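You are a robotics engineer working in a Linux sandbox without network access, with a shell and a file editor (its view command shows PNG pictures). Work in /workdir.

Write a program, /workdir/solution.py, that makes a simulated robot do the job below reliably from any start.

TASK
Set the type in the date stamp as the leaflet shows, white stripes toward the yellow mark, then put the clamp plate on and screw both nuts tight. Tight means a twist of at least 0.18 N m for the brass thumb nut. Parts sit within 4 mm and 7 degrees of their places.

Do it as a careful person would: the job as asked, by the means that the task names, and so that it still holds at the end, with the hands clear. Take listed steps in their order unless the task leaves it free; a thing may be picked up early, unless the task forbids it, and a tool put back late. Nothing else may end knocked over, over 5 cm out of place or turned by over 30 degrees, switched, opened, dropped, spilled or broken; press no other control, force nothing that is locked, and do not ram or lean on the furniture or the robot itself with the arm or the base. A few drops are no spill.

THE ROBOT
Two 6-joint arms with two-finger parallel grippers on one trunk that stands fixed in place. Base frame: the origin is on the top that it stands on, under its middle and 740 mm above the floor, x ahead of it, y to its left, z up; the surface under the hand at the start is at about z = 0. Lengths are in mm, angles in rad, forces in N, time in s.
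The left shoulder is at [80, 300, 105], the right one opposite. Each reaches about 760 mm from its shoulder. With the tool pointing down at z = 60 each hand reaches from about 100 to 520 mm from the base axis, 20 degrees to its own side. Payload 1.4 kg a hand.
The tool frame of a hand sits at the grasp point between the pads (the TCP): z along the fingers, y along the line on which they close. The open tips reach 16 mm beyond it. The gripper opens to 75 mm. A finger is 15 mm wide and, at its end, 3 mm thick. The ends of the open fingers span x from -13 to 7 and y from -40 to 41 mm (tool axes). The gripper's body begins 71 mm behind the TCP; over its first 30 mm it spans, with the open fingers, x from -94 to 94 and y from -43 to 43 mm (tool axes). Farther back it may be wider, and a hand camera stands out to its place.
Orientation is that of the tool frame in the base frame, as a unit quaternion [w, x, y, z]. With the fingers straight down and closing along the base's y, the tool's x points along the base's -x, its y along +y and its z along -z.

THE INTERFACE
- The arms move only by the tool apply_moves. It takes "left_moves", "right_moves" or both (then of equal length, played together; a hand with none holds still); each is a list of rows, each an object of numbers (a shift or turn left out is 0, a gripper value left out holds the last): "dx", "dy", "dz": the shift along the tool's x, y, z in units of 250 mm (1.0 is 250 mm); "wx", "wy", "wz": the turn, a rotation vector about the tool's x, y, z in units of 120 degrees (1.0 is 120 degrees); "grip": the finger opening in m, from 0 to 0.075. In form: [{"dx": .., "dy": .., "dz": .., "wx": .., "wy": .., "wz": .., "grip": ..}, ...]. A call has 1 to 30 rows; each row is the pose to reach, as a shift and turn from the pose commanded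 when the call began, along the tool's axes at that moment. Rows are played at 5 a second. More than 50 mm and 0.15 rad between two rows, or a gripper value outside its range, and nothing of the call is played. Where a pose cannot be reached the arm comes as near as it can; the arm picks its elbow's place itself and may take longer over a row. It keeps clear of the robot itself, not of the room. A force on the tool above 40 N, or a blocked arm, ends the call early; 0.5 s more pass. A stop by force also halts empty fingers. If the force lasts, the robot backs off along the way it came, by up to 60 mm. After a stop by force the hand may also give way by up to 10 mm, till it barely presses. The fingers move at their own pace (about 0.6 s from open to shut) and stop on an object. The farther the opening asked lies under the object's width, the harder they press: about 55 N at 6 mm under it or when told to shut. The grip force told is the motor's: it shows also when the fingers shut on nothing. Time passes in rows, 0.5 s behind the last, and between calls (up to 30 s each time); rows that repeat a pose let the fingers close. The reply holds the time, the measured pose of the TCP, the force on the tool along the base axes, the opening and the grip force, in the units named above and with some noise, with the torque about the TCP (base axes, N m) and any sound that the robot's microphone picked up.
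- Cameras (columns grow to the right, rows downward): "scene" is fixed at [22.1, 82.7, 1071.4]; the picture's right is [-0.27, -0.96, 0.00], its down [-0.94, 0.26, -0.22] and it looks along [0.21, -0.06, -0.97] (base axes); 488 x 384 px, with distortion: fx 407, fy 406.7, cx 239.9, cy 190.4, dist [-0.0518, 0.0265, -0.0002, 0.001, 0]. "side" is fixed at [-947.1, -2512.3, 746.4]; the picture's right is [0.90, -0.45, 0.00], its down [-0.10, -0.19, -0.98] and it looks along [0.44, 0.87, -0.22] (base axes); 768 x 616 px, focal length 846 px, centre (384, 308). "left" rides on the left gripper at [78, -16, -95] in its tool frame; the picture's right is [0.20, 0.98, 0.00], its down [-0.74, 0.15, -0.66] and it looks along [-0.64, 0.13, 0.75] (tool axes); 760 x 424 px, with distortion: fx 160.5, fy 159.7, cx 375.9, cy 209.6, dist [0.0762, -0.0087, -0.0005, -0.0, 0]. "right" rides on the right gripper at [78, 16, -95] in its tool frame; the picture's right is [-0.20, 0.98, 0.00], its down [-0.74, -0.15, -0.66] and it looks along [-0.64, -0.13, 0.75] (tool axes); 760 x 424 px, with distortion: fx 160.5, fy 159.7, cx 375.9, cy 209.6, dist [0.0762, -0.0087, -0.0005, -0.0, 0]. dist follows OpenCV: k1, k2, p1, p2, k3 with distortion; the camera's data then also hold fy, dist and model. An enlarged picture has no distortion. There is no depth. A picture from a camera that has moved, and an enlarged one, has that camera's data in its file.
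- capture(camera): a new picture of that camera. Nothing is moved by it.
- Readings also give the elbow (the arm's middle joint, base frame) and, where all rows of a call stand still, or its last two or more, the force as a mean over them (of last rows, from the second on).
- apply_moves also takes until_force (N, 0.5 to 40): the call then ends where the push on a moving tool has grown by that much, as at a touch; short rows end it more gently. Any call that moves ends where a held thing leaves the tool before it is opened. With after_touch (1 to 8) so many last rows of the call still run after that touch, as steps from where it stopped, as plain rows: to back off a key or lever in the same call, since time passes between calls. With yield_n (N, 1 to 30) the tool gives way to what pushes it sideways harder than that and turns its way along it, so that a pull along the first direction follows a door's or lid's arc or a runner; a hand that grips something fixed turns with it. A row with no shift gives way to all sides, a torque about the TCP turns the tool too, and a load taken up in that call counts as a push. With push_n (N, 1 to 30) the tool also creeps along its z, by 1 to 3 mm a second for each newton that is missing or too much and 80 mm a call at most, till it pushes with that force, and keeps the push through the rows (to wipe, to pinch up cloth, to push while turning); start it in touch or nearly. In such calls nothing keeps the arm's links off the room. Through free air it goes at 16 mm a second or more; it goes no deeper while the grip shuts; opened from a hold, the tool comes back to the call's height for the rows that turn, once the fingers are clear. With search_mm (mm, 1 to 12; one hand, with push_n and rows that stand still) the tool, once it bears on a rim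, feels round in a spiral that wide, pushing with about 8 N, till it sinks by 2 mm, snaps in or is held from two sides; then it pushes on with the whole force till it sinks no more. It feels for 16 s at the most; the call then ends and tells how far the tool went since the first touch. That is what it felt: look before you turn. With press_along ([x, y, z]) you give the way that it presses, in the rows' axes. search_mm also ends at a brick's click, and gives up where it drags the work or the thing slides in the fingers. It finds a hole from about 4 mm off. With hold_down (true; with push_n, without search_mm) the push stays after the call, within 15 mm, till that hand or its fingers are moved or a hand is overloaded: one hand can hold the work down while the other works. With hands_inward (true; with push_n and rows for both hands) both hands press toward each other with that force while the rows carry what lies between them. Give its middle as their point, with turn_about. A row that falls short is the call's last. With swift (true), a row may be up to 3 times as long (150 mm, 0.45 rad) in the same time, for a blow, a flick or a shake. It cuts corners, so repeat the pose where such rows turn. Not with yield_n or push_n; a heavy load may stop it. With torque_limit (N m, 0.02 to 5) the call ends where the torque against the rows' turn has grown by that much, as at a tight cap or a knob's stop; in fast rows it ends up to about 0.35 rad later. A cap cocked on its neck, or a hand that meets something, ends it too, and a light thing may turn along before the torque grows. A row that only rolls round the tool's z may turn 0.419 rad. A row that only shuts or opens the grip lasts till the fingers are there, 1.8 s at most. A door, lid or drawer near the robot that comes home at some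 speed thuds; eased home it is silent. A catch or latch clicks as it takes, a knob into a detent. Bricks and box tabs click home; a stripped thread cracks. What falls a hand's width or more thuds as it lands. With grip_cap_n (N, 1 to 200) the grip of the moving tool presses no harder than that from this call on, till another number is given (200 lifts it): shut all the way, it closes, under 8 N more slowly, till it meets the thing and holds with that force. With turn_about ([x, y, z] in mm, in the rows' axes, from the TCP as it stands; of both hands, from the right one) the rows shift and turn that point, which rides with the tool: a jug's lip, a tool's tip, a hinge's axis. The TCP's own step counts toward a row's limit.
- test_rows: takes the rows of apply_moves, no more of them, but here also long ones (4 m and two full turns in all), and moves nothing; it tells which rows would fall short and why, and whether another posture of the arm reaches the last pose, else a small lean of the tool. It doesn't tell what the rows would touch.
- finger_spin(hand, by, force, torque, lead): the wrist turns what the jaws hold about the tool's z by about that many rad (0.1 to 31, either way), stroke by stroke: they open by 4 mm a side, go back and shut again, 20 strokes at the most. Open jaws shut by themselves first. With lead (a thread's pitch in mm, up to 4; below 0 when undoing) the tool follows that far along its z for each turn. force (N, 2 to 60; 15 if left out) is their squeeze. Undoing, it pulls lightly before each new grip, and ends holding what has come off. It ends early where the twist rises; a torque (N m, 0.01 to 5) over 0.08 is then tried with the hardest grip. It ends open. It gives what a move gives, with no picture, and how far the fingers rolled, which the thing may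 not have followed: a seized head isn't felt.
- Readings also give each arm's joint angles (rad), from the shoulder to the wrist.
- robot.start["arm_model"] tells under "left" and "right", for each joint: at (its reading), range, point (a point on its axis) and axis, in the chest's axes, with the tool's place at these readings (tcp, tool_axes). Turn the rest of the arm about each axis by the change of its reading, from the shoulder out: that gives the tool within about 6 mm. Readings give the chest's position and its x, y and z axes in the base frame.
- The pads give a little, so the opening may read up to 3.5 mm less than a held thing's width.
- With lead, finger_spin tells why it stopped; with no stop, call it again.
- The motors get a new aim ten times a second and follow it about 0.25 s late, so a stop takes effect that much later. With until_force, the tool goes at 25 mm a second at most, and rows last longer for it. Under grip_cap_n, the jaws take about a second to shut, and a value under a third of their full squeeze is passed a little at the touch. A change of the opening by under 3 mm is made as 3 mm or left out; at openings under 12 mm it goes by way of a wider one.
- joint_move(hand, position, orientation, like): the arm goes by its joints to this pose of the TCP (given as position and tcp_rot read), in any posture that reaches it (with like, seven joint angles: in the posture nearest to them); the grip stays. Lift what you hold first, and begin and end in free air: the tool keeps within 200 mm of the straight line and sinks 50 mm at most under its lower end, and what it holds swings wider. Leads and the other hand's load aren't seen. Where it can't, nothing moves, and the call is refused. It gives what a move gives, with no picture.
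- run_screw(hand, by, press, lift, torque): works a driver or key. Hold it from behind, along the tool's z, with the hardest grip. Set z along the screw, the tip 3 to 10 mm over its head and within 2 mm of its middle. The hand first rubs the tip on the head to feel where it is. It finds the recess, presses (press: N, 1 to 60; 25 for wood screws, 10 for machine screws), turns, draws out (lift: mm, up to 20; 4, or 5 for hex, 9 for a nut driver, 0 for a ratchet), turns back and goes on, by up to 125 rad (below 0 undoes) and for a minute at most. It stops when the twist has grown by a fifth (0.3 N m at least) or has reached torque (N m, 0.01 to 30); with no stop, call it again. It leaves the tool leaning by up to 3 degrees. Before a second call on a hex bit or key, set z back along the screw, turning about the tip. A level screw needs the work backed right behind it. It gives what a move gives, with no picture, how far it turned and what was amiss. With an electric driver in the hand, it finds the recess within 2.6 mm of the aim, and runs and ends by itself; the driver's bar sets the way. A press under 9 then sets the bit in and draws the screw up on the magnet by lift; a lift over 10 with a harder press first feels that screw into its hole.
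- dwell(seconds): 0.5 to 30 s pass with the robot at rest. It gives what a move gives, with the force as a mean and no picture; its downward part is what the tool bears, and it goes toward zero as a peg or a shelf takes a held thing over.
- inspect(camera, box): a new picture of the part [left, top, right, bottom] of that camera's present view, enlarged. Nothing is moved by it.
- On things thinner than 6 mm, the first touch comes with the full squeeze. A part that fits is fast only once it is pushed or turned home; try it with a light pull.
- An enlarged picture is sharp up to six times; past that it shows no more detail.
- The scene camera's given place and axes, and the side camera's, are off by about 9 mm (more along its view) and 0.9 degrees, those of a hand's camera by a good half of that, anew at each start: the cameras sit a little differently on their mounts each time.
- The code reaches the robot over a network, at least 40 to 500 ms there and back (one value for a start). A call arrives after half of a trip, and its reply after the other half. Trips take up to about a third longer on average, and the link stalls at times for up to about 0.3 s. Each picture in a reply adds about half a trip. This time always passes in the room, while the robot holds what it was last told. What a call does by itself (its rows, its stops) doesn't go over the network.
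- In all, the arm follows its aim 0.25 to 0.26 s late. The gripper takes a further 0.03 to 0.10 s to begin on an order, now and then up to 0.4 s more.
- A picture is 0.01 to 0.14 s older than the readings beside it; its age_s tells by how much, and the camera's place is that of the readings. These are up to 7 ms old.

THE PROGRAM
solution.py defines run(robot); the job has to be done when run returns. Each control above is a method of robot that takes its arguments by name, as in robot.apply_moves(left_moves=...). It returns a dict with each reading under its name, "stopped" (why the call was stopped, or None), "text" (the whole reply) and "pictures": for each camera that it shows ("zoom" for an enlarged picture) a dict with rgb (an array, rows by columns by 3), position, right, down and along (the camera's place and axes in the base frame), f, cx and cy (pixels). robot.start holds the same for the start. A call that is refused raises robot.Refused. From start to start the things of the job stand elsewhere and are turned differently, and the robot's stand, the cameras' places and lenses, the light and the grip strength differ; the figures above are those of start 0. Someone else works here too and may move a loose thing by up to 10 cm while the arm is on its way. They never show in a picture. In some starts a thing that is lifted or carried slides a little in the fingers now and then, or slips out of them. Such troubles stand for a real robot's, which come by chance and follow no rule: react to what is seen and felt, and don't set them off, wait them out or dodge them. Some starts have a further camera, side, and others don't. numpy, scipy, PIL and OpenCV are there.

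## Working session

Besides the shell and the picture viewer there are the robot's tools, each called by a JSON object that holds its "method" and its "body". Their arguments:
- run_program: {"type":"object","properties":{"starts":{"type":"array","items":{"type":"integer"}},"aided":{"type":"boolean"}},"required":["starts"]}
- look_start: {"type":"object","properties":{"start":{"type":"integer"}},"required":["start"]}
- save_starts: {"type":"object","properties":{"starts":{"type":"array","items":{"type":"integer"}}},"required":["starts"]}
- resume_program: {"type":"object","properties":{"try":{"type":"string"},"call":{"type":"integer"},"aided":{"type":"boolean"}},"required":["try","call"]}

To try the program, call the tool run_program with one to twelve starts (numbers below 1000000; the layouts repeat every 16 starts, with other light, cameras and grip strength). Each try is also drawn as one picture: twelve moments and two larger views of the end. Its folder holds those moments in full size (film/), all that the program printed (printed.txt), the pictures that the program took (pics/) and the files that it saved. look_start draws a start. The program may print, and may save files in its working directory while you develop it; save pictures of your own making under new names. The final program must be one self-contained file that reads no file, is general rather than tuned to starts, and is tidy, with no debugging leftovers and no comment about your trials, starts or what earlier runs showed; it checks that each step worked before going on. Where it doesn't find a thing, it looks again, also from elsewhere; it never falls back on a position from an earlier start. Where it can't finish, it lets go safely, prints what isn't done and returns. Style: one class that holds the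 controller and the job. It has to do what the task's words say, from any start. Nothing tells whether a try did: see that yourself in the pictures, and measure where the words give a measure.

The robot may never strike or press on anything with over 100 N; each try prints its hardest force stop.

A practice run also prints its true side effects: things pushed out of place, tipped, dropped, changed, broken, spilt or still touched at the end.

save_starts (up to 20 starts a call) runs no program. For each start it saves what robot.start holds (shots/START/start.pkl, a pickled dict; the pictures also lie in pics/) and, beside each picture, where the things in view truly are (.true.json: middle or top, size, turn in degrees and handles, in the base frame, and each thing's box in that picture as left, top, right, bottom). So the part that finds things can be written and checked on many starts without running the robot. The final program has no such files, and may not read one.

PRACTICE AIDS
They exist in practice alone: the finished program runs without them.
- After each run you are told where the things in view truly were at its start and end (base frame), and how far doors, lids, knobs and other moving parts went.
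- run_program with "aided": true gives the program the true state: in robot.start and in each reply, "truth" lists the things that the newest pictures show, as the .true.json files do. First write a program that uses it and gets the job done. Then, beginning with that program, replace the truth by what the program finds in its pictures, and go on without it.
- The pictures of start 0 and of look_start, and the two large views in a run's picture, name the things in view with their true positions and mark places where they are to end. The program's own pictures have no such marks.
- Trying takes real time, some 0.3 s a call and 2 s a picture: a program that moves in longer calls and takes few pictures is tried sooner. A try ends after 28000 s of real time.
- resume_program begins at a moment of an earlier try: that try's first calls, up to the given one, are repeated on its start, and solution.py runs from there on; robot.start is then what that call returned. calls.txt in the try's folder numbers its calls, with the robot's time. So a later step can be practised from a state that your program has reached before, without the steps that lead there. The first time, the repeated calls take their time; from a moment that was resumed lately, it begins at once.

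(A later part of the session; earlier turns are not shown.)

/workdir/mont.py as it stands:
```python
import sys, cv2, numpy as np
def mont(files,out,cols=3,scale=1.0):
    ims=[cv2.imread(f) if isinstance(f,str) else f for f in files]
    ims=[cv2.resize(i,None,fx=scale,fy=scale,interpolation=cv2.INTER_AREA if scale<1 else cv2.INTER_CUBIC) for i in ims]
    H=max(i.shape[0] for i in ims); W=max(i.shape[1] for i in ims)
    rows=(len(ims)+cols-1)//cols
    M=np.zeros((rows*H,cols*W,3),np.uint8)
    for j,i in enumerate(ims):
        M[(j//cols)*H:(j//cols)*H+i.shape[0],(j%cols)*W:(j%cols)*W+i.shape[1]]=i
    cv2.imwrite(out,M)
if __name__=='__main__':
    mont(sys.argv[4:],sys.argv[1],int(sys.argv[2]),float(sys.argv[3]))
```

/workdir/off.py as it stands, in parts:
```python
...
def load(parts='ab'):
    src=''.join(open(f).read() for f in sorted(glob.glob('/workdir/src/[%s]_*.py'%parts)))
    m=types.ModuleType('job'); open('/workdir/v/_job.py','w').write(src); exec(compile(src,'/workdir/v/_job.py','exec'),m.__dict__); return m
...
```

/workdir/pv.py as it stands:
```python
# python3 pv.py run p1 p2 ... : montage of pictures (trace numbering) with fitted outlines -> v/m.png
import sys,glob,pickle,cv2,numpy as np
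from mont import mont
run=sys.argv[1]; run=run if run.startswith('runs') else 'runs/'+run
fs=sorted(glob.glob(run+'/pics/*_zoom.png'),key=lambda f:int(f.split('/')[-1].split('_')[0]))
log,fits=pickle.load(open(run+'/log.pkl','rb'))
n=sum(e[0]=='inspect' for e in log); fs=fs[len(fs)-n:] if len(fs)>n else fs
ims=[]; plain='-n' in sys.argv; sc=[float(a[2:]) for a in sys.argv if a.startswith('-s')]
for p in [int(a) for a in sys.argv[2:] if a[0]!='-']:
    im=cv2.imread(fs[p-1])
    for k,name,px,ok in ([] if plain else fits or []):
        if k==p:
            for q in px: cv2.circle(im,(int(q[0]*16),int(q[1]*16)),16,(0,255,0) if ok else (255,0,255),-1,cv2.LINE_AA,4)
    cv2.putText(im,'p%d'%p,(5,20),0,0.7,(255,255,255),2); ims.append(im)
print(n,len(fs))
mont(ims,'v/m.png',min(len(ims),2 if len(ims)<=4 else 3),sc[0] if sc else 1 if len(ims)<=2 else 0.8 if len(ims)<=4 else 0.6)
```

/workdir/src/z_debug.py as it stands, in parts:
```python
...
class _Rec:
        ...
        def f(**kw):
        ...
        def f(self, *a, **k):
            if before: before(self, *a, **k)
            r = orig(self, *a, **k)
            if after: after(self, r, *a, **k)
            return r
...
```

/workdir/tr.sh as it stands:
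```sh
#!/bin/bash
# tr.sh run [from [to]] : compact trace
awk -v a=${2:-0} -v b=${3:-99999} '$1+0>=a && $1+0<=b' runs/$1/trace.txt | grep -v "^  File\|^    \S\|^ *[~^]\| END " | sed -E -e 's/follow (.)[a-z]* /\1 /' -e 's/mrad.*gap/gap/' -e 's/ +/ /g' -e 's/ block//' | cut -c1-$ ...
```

```bash
cd /workdir && grep -n "red day" runs/026_start35/trace.txt | head -30 | cut -c1-200; ls runs/026_start35; python3 pv.py 026_start35 45 46 47 -s0.8
```

```text
15:  10 p6      7.0     fit red day block scene sup 0.47 share 1.00 surp 5.6 [-10.4 -40.9  -3.1   0.3  -5.9   0.5]
42:  24 p18    16.6     fit red day block scene sup 1.00 share 1.00 surp 1.5 [-1.   0.2 -2.6  0.5  0.1 -3.9]
43:  24 p18    16.6     fit red day block scene sup 0.72 share 1.00 surp 12.3 [ -1.3 -19.5  54.5  -0.2  -0.3  -3.6]
44:  24 p18    16.6    identify red [129.  89.  12.] red day block [130.   89.6  -0.    0.1   0.1  26.2] 0
115:  53 p42    39.0     fit red day block right sup 0.84 share 1.00 surp 0.6 [-0.1  0.9  1.  -0.   0.2 -2.6]
116:  53 p42    39.0     fit red day block right sup 0.94 share 1.00 surp 0.6 [-0.  -0.8  0.5  0.1  0.2  2.7]
117:  53 p42    39.0     fit red day block right sup 0.65 share 1.00 surp 3.2 [ 0.3 -2.2  5.2 -0.2  0.7 -0. ]
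118:  53 p42    39.0    identify red [120.  85.  12.] red day block [ 123.7   78.6   33.  -174.9  -42.4   -0.1] 1.0
119:  53 p42    39.0    look right red day block True [ 123.7   78.6   33.  -174.9  -42.4   -0.1] facing 1.0
130:  56 p44    43.2 INSTALL red day block call 56 offsets [array([ 1.9, -0.3,  0.4,  2.7, -1. , -0.9]), array([ 0.9, -0.6,  0.2, -0.4,  0.2,  1.2])]
131:  56 p44    43.2  plan red day block ('right', array([ -0. ,   9.7,   8.3,  37.5, -37.5,  84.2]), 19)
132:  56 p44    43.2  > pick red day block
135:  58 p45    48.4     fit red day block right sup 0.78 share 1.00 surp 1.4 [ 0.7 -3.6 -2.   0.1  0.2 -0.4]
136:  58 p45    48.4    look right red day block True [121.   77.6  33.  174.9  42.2  -0.1] facing 2.0
139:  60 p46    49.6     fit red day block right sup 0.79 share 1.00 surp 0.4 [ 0.2 -0.4 -0.2 -0.  -0.1 -0.2]
140:  60 p46    49.6    look right red day block True [121.   77.5  33.  174.9  42.5  -0.1] facing 3.0
146:  66 p47    55.8     fit red day block right sup 0.78 share 0.44 surp 3.1 [ 0.4  1.  -2.1 -0.9  0.3 -0.2]
148:  66 p47    55.8  plan red day block None
149:  66 p47    55.8  > drag red day block
153:  69 p48    63.2     fit red day block left None
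154:  69 p48    63.2    look left red day block False [-13.4  -0.4  -1.3 -38.   38.3 -84.3] facing 4.0
155:  69 p48    63.2 PRINT Trouble: the red day block isn't where it was.
220: 144 p105  119.6 PRINT Trouble: not found: red day block.
285: 219 p160  178.3 PRINT Trouble: not found: red day block.
353: 298 p220  242.3 PRINT Trouble: not found: red day block.
419: 376 p278  300.4 PRINT Trouble: not found: red day block.
487: 455 p337  356.8 PRINT Trouble: not found: red day block.
555: 534 p397  417.5 PRINT Trouble: not found: red day block.
621: 614 p457  474.0 PRINT Trouble: not found: red day block.
686: 693 p516  537.1 PRINT Trouble: not found: red day block.
calls.txt
ck_56.pkl
film
film.png
log.pkl
pics
printed.txt
solution.py
trace.txt
516 516
```

View /workdir/v/m.png

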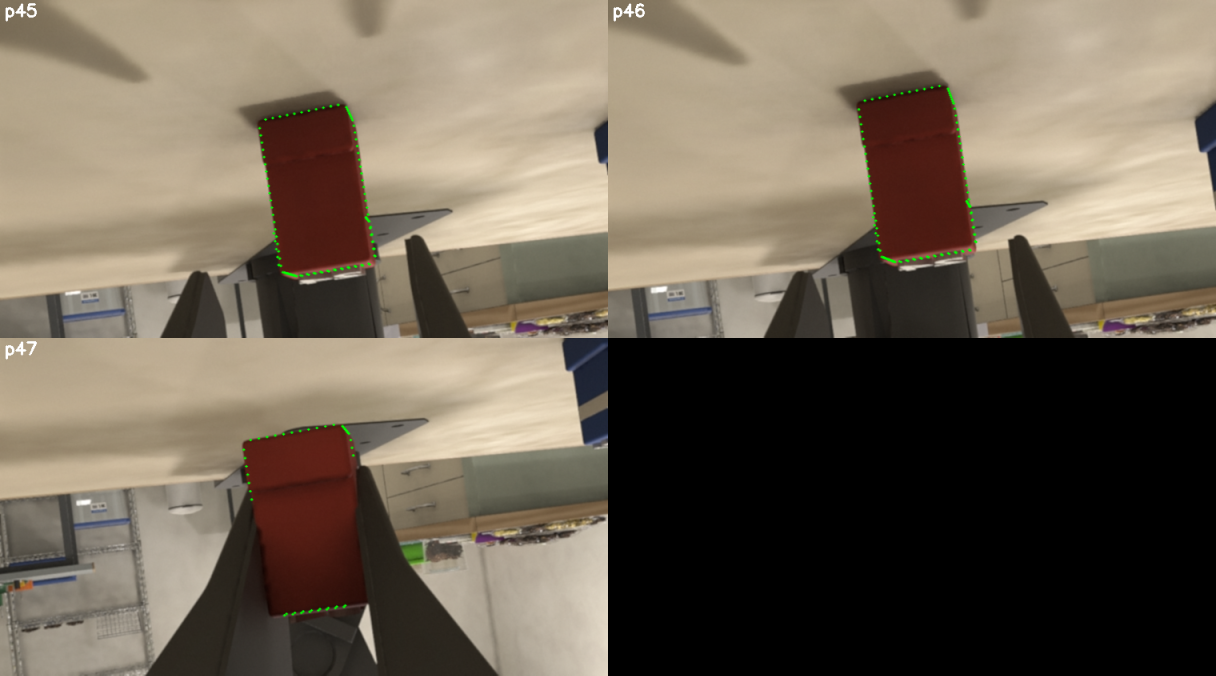

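```bash
cd /workdir && grep -n "fit nut\|identify brass" runs/026_start45/trace.txt | head -30 | cut -c1-170; cat off.py
```

```text
17:   7 p7      0.0    identify brass [425. 203.  12.] None None None
29:  10 p10     0.0    identify brass [ 316. -153.   12.] None None None
30:  11 p11     0.0     fit nut 1 scene sup 0.68 share 1.00 surp 0.5 [  1.9  -0.4 -11.   -0.1  -0.1   0. ]
31:  11 p11     0.0     fit nut 1 scene sup 0.41 share 1.00 surp 2.1 [25.9  0.3  6.2  0.3  0.1 -0. ]
32:  11 p11     0.0    identify brass [32. 93. 12.] None None None
37:  17 p17     0.0     fit nut 1 scene sup 0.67 share 1.00 surp 0.4 [ 0.4  1.2 -8.2  0.1 -0.1  0. ]
38:  17 p17     0.0     fit nut 1 scene sup 0.45 share 1.00 surp 2.4 [27.1  0.2  6.4 -0.2  0.1  0. ]
39:  17 p17     0.0    identify brass [32. 90. 12.] None None None
45:  23 p19    13.7     fit nut 1 scene sup 0.67 share 1.00 surp 0.4 [ 0.9  1.4 -9.7  0.1 -0.2  0. ]
46:  23 p19    13.7     fit nut 1 scene sup 0.42 share 1.00 surp 2.0 [24.8  0.2  5.9 -0.   0.1 -0. ]
47:  23 p19    13.7    identify brass [32. 90. 12.] None None None
48:  28 p24    13.7     fit nut 1 scene sup 0.68 share 1.00 surp 0.4 [ 1.  -1.1 -8.9 -0.2 -0.   0. ]
49:  28 p24    13.7     fit nut 1 scene sup 0.42 share 1.00 surp 2.2 [25.8  0.2  6.2  0.2  0.1 -0. ]
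50:  28 p24    13.7    identify brass [32. 91. 12.] None None None
59:  31 p26    19.2     fit nut 1 scene sup 0.90 share 1.00 surp 0.9 [ -1.9   3.7 -12.2   0.3   0.1  -0. ]
60:  31 p26    19.2     fit nut 1 scene sup 0.48 share 1.00 surp 1.6 [16.3  1.   7.  -2.7  0.1  0. ]
61:  31 p26    19.2    identify brass [424. 201.  12.] nut 1 [425.1 201.   -0.   -0.   -0.    0. ] 0
62:  32 p27    19.2     fit nut 2 scene sup 0.68 share 1.00 surp 0.3 [-0.9  0.8 -7.4  0.1  0.1  0. ]
63:  32 p27    19.2     fit nut 2 scene sup 0.42 share 1.00 surp 1.9 [22.9  0.1  5.6 -0.   0.1 -0. ]
64:  32 p27    19.2    identify brass [32. 90. 12.] None None None
65:  37 p32    19.2     fit nut 2 scene sup 0.69 share 1.00 surp 0.4 [ 1.3 -0.4 -8.6 -0.2 -0.1  0. ]
66:  37 p32    19.2     fit nut 2 scene sup 0.39 share 1.00 surp 2.2 [24.4  0.1  5.9 -0.1  0.   0. ]
67:  37 p32    19.2    identify brass [32. 90. 12.] None None None
74:  41 p36    19.2     fit nut 1 right sup 0.97 share 0.91 surp 1.2 [ -6.5 -20.3  -9.7   0.1  -1.6   0. ]
75:  41 p36    19.2    identify brass [419. 165.  12.] nut 1 [438.3 196.8  -0.    0.   -0.    0. ] 0
81:  45 p38    29.7     fit nut 2 scene sup 0.70 share 1.00 surp 0.4 [ 0.1 -0.9 -6.1 -0.1  0.   0. ]
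82:  45 p38    29.7     fit nut 2 scene sup 0.45 share 1.00 surp 1.9 [16.3  0.1  4.  -0.   0.1 -0. ]
83:  45 p38    29.7    identify brass [44. 88. 12.] None None None
84:  50 p43    29.7     fit nut 2 scene sup 0.67 share 1.00 surp 0.4 [ 0.1  0.6 -5.3  0.1 -0.1  0. ]
85:  50 p43    29.7     fit nut 2 scene sup 0.41 share 1.00 surp 1.8 [15.5  0.1  3.9  0.5  0.  -0. ]
# offline helpers: fake robot that crops a stored picture
import sys,pickle,glob,json,numpy as np,cv2,time
import types
def load(parts='ab'):
    src=''.join(open(f).read() for f in sorted(glob.glob('/workdir/src/[%s]_*.py'%parts)))
    m=types.ModuleType('job'); open('/workdir/v/_job.py','w').write(src); exec(compile(src,'/workdir/v/_job.py','exec'),m.__dict__); return m
np.set_printoptions(precision=2,suppress=True,linewidth=170)
class Fake:
    def __init__(s,start): s.start=start; s.next=None
    def inspect(s,camera,box):
        if s.next is not None: return {'pictures':{'zoom':s.next}}
        p=s.start['pictures'][camera]; K=np.array([[p['f'],0,p['cx']],[0,p['fy'],p['cy']],[0,0,1]])
        return {'pictures':{'zoom':dict(p,rgb=cv2.undistort(p['rgb'],K,np.array(p['dist'],float)))}}
def truth(i):
    t=json.load(open(glob.glob(f'/workdir/shots/{i%16}/pics/*scene*.true.json')[0])); return t['things'] if isinstance(t,dict) else t
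def show(view,fits=(),scale=1):
    im=np.clip(view.rgb,0,255).astype(np.uint8)[...,::-1].copy()
    for f in fits:
        if f is not None:
            for p in f.outline.pixel: cv2.circle(im,(int(p[0]*16),int(p[1]*16)),14,(0,255,0),-1,cv2.LINE_AA,4)
    return im
```

```bash
cd /workdir && cat > t12.py <<'E'
import pickle,glob,cv2,numpy as np
from mont import mont
def crops(run,ps,name,half=45,up=4):
    fs=sorted(glob.glob(f'runs/{run}/pics/*_zoom.png'),key=lambda f:int(f.split('/')[-1].split('_')[0]))
    log,fits=pickle.load(open(f'runs/{run}/log.pkl','rb')); n=sum(e[0]=='inspect' for e in log); fs=fs[len(fs)-n:]
    out=[]
    for p in ps:
        px=[f for f in fits if f[0]==p and name in f[1]][0][2]; c=px.mean(0); h=max(half,np.ptp(px,axis=0).max()*.75)
        im=cv2.imread(fs[p-1]); s=360/(2*h); M=np.array([[s,0,180-s*c[0]],[0,s,180-s*c[1]]]); im=cv2.warpAffine(im,M,(360,360),flags=cv2.INTER_CUBIC)
        for q in px:
            q=(q-c)*s+180; cv2.circle(im,(int(q[0]*16),int(q[1]*16)),20,(0,255,0),-1,cv2.LINE_AA,4)
        cv2.putText(im,'p%d'%p,(5,20),0,0.7,(255,255,255),2); out.append(im)
    return out
if __name__=='__main__':
    import sys
    ims=crops(sys.argv[1],[int(a) for a in sys.argv[3:]],sys.argv[2]); mont(ims,'v/m.png',min(4,len(ims)),1)
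E
python3 t12.py 026_start45 nut 11 26 36 38
```

```text
(no output)
```

View /workdir/v/m.png

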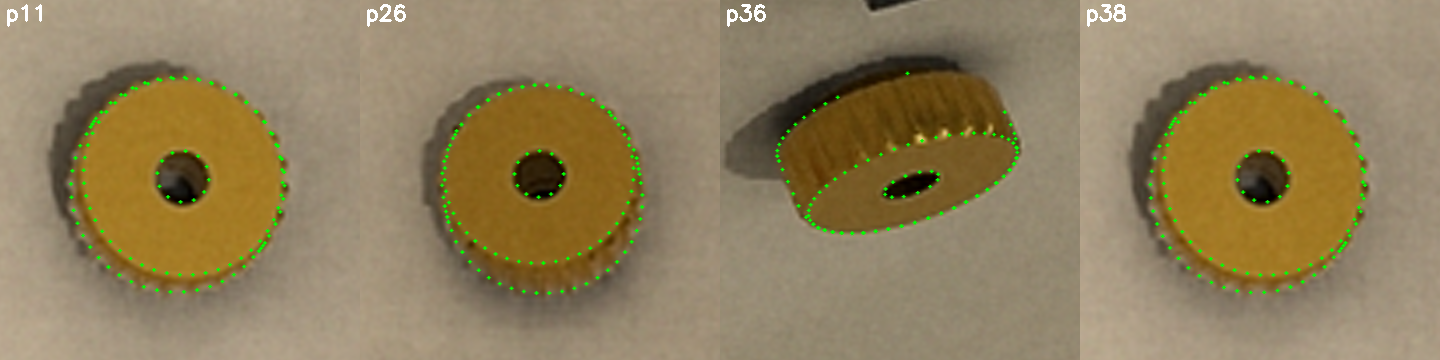

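```bash
cd /workdir && grep -n "INSTALL\|PRINT" runs/026_start40/trace.txt | cut -c1-90 | head -24; grep -n "fit holder scene\|discover scene" runs/026_start40/trace.txt | head -12 | cut -c1-120; ls runs/026_start40/film | head -20
```

```text
174:  79 p66    56.7 INSTALL red day block call 79 offsets [array([ 1.1,  0. ,  0. , -0.5,
181:  81 p67    58.8 PRINT Trouble: the red day block isn't where it was.
284: 135 p86   121.0 INSTALL red month block call 135 offsets [array([ 1.9,  0.1,  0.2, -0
324: 156 p93   143.6 INSTALL red year block call 156 offsets [array([ 2. ,  0.1,  0. , -0.
388: 193 p103  191.7 INSTALL red word block call 193 offsets [array([ 2. ,  0.1, -0.1, -0.
452: 233 p113  244.4 INSTALL blue day block call 233 offsets [array([ 2.1,  0.1, -0. , -0.
492: 254 p120  268.0 INSTALL blue month block call 254 offsets [array([ 2.1,  0. ,  0. , -
532: 274 p127  289.4 INSTALL blue year block call 274 offsets [array([ 2.1,  0.1, -0. ,  0
596: 311 p137  340.0 INSTALL blue word block call 311 offsets [array([ 2.2, -0. ,  0. , -0
709: 374 p170  400.7 INSTALL red day block call 374 offsets [array([ 2.3,  0.1,  0. , -0. 
771: 449 p225  470.3 PRINT Trouble: not found: red day block, red year block, red word blo
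835: 526 p281  542.7 PRINT Trouble: not found: red day block, red year block, red word blo
903: 604 p339  612.5 PRINT Trouble: not found: red day block, red year block, red word blo
967: 680 p395  681.6 PRINT Trouble: not found: red day block, red year block, red word blo
1032: 757 p450  761.9 PRINT Trouble: not found: red day block, red year block, red word bl
1096: 834 p506  838.6 PRINT Trouble: not found: red day block, red year block, red word bl
1161: 910 p562  901.6 PRINT Trouble: not found: red day block, red year block, red word bl
1223: 985 p616  967.8 PRINT Trouble: not found: red day block, red year block, red word bl
1290:1062 p673 1032.3 PRINT Trouble: not found: red day block, red year block, red word bl
1291:1062 p673 1032.3 PRINT Giving up: the red day block isn't in its place.
1300:1064 p673 1036.8 PRINT Not done: red day block, red month block, red year block, red 
3:   1 p1      0.0  > discover scene
5:   4 p4      0.0     fit holder scene sup 0.16 share 0.10 surp 16.0 [-43.1  14.2 -43.3  -0.3  -0.9   0.8]
6:   5 p5      0.0     fit holder scene sup 0.94 share 0.34 surp 8.8 [-10.6 -24.8 -44.4   0.4   0.6   4.2]
7:   6 p6      0.0     fit holder scene sup 0.26 share 1.00 surp 4.7 [-23.5  -2.5 -24.9   0.1   0.   -3.8]
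8:   7 p7      0.0     fit holder scene sup 0.21 share 1.00 surp 4.4 [ 4.4 -9.4 19.1  0.2 -0.   0.7]
40:  20 p16    11.6  > discover scene
41:  22 p18    11.6     fit holder scene sup 0.40 share 0.62 surp 5.4 [ -6.7   0.8 -13.3  -0.1  -0.1   0.6]
42:  23 p19    11.6     fit holder scene sup 0.55 share 0.36 surp 5.8 [ -7.6 -16.4 -15.7   0.3  -0.    0.6]
43:  24 p20    11.6     fit holder scene sup 0.34 share 0.51 surp 5.9 [23.7 -2.8 33.8  0.1  0.  -1.8]
44:  25 p21    11.6     fit holder scene sup 0.08 share 0.26 surp 5.2 [-1.4 10.3 -3.1 -0.2 -0.1  1.2]
62:  34 p29    19.3  > discover scene
63:  36 p31    19.3     fit holder scene sup 0.93 share 1.00 surp 4.4 [-6.8  0.4  2.8  0.5  0.   1.6]
00_0s.png
01_37s.png
02_73s.png
03_111s.png
04_159s.png
05_230s.png
06_357s.png
07_496s.png
08_646s.png
09_759s.png
10_890s.png
11_1037s.png
```

```bash
cd /workdir && W=130 ./tr.sh 026_start40 | awk '/INSTALL blue word/{f=1} f' | head -75
```

```text
 311 p137 340.0 INSTALL blue word call 311 offsets [array([ 2.2, -0. , 0. , -0. , -0.9, 1.5]), array([ 1.9, -0.1, -0.4, -4. , -0.9
 311 p137 340.0 plan blue word ('left', array([ -5., -0., 31., -0., 180., -0.]), 14)
 311 p137 340.0 > pick blue word
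 312 p137 344.4 l [154. 29.6 72.3] err [-1.2 -1.1 -0.8] gap 30.0 F [-0.8, 4.0, 0.0] M 0.04
 313 p138 344.4 identify blue [153. 21. 12.] None None None
 313 p138 344.4 fit blue word left sup 0.92 share 1.00 surp 5.4 [ 1.7 -3.6 2.5 -0.5 -0.6 -0.1]
 313 p138 344.4 look left blue word True [154.5 25.8 0.3 -0.2 0.2 -88.4] facing 2.0
 314 p138 346.2 l [154.8 30.8 40. ] err [ 0.3 -0.1 -0.2] gap 30.0 F [0.0, -0.5, 1.8] M 0.07
 315 p138 347.3 l [154.2 31.2 30.2] err [-0.2 0.3 -1. ] gap 30.0 F [0.6, -0.9, 1.6] M 0.05
 316 p138 348.6 grip left 0 13.2
 317 p138 349.6 l [154. 30.5 38.2] err [-0.5 -0.4 -1. ] gap 13.2 F [0.5, 0.7, -2.7] M 0.05
 318 p138 351.0 l [154.7 30.9 72.3] err [ 0.1 0. -1. ] gap 13.2 F [-0.4, 2.2, -2.3] M 0.02
 319 p139 351.0 fit blue word left sup 0.93 share 0.47 surp 0.4 [ 0.8 0. 0.4 -0.2 -0.3 0.1]
 319 p139 351.0 hold [ -6.4 -0.1 29.1 -0.1 -179.5 -0.3]
 319 p139 351.0 plan blue word {'seated': np.False_, 'place': array([ 210., 70., 0., -0., -0., -150.])}
 319 p139 351.0 > set_down left
 320 p139 354.1 l [213.4 72.7 71.7] err [-1.7 -0.5 0.6] gap 13.2 F [0.6, -3.6, 1.0] M 0.04
 321 p140 354.1 fit blue word left sup 0.93 share 0.47 surp 0.0 [-0. 0. 0.1 -0. -0.1 0. ]
 321 p140 354.1 hold [ -6.3 -0.1 29. -0.1 -179.4 -0.3]
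 322 p140 355.8 l [214.3 73.5 36.9] err [-1. 0.3 -0.1] gap 13.2 F [-0.8, -0.3, 2.0] M 0.06
 323 p140 357.1 l [214.1 72.4 30. ] err [-1.2 -0.8 1.7] gap 13.2 F [0.2, -0.1, 4.7] M -0.01
 324 p140 358.6 grip left 26.2 26.2
 325 p140 359.9 l [215.6 73.1 72.4] err [0.7 0. 1.4] gap 26.2 F [-0.7, 0.8, -2.0] M 0.0
 325 p140 359.9 plan blue word ('left', array([ 5., -0., 31., -180., 0., 0.]), 14)
 325 p140 359.9 > pick blue word
 327 p140 366.6 l [205.1 66.8 73.1] err [-0.5 -0.7 0.1] gap 30.0 F [0.6, -0.7, -0.7] M -0.05
 328 p141 366.6 fit blue word left sup 0.99 share 1.00 surp 0.2 [-0.5 -0.2 0.9 -0.2 0.2 -0.3]
 328 p141 366.6 fit blue word left sup 0.56 share 1.00 surp 1.7 [ 0.9 1.4 -0.9 -0.1 -0.1 0.4]
 328 p141 366.6 fit blue word left sup 0.43 share 1.00 surp 5.2 [ 7.4 0.2 2.6 -0.5 0.3 -0.6]
 328 p141 366.6 identify blue [210. 73. 12.] blue word [ 209.7 70.9 0. -0. -0.1 -150.3] 2.0
 328 p141 366.6 look left blue word True [ 209.7 70.9 0. -0. -0.1 -150.3] facing 2.0
 329 p141 368.5 l [205. 68.3 40.4] err [-0.4 -0.2 0.4] gap 30.0 F [-0.7, -1.3, 1.6] M 0.03
 330 p141 369.6 l [205.4 68.7 30.4] err [ 0. 0.3 -0.6] gap 30.0 F [-1.2, 0.3, 2.2] M 0.01
 331 p141 370.7 grip left 0 13.2
 332 p141 371.9 l [205.6 68.6 37.8] err [ 0.2 0.1 -1.2] gap 13.2 F [-0.5, 0.0, -3.6] M -0.01
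 333 p141 373.1 l [205.3 69. 72.5] err [-0.1 0.5 -0.5] gap 13.2 F [-0.6, 0.9, -2.8] M -0.08
 334 p142 373.1 fit blue word left sup 1.00 share 0.49 surp 0.3 [-0.3 -0. -0.2 0.2 -0.5 -0.1]
 334 p142 373.1 hold [ 5.8 0.1 30.3 179.8 0.1 -0.8]
 334 p142 373.1 plan blue word {'seated': np.True_, 'place': array([ 41.5, -15. , 20. , 0. , 0. , 0. ])}
 334 p142 373.1 > insert_block left
 335 p142 375.9 l [202.6 239.1 91.6] err [ 2.4 2.3 -3. ] gap 13.0 F [0.1, -1.2, 1.6] M 0.07
 336 p143 375.9 fit holder left sup 1.00 share 0.50 surp 0.2 [ 0.6 -0.7 -0.5 -0.1 -0.1 0.1]
 336 p143 375.9 look left holder True [ 255. 226.4 0.1 -0.2 0.6 -176.1] facing 3.0
 337 p144 375.9 fit blue word left sup 0.74 share 0.50 surp 14.4 [ 1.5 0.4 -1.2 -0.3 0.8 0.1]
 337 p144 375.9 hold [ 4.3 -0.1 32.3 -179.9 0.2 -0.3]
 338 p144 377.7 l [201.9 238.1 77.9] err [ 0.3 0.7 -0.7] gap 13.0 F [1.0, -0.4, 2.1] M -0.01
 338 p144 377.7 miss blue word [ 6.59 -0.74 25.32 -0.13 0.13 0.12]
 339 p144 379.2 l [208.1 237.5 65.8] err [-0.4 -0.5 0.2] gap 13.0 F [-0.7, -1.8, 1.6] M 0.02
 340 p145 379.2 fit holder left sup 0.99 share 0.47 surp 0.1 [-0.2 0.2 -0.1 0. 0. 0. ]
 340 p145 379.2 look left holder True [ 255.1 226.4 0.1 -0.2 0.6 -176.1] facing 3.0
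 341 p145 380.5 settle left [-0.1 -0.4 0.1] [-0.2 -0.3 -0.3] lag [-5. -4. -4. 5. 8. -4.]
 342 p145 381.8 l [208.2 237.6 57.2] err [-0.4 -0.4 0.1] gap 13.0 F [0.8, 0.7, 1.3] M -0.04
 342 p145 381.8 miss blue word [ 0.39 0.43 4.57 0.07 -0. 0.23]
 343 p145 382.9 l [208.5 237.9 53.7] err [-0. -0.2 2.2] gap 13.0 F [-0.3, 0.3, 4.6] M 0.04
 343 p145 382.9 miss blue word [ 0.13 0.11 1.16 -0.04 -0.11 -0. ]
 344 p145 384.4 grip left 23.2 23.0
 345 p145 386.0 l [206.7 238.6 95.8] err [-1.6 0.6 1.9] gap 23.0 F [-0.1, 1.2, -2.4] M -0.04
 346 p146 386.0 fit holder left sup 1.00 share 0.57 surp 0.5 [ 1. 0.1 -0.2 -0. -0.2 -0.2]
 346 p146 386.0 look left holder True [ 255.1 226.4 0.1 -0.2 0.6 -176.2] facing 3.0
 347 p147 386.0 fit blue word left sup 0.92 share 0.30 surp 0.2 [ 0.1 -0.2 0.1 0.2 0. 0.2]
 347 p147 386.0 look left blue word True [ 41.6 -15.2 20.1 0.2 0. 0.2] facing 2.0
 347 p147 386.0 miss blue word [ 0.09 -0.16 0.06 0.24 0.03 0.19]
 348 p147 389.4 r [348.4 22.6 171.4] err [-0.3 -1.1 -0.3] gap 32.1 F [-4.8, -5.5, -4.3] M -0.02
 349 p148 389.4 fit holder right sup 0.91 share 0.50 surp 1.8 [ 1.6 -1.6 2.9 -0.1 0. 0.1]
 349 p148 389.4 look right holder True [ 255.1 226.6 0.1 -0.2 0.5 -176.2] facing 4.0
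 350 p149 389.4 fit red day right sup 0.20 share 0.10 surp 0.5 [-0.1 0.1 -0.9 -0.1 0.1 -0. ]
 350 p149 389.4 look right red day False [ 9.3 15. 19.6 0.6 0.3 0.3] facing 2.0
 351 p150 389.4 fit red month right sup 0.81 share 0.15 surp 19.1 [-0.4 1.1 -6.1 -0.4 -0.2 -0.2]
 351 p150 389.4 look right red month True [-14.2 15.2 14.7 0. 0.5 -0.3] facing 2.0
 352 p151 389.4 fit red year right sup 0.54 share 0.41 surp 9.1 [-1.7 0.8 -4.1 -0. 0.2 0.1]
 352 p151 389.4 look right red year False [-46.1 15.1 19.4 0.4 0.1 -0.3] facing 6.0
 353 p152 389.4 fit red word right sup 0.62 share 0.36 surp 10.2 [ 0. 1. -4.9 -0.1 -0.2 0.3]
 353 p152 389.4 look right red word False [41.6 14.9 20. 0.1 0. -0.1] facing 4.0
 354 p153 389.4 fit blue day right sup 0.27 share 0.12 surp 0.7 [ 0. -0.4 1.3 0. -0.4 -0.1]
 354 p153 389.4 look right blue day False [ 9.3 -15. 19.3 0.2 0.1 0.2] facing 1.0
```

```bash
cd /workdir && python3 pv.py 026_start40 148 151 154 177 -s0.8
```

```text
673 673
```

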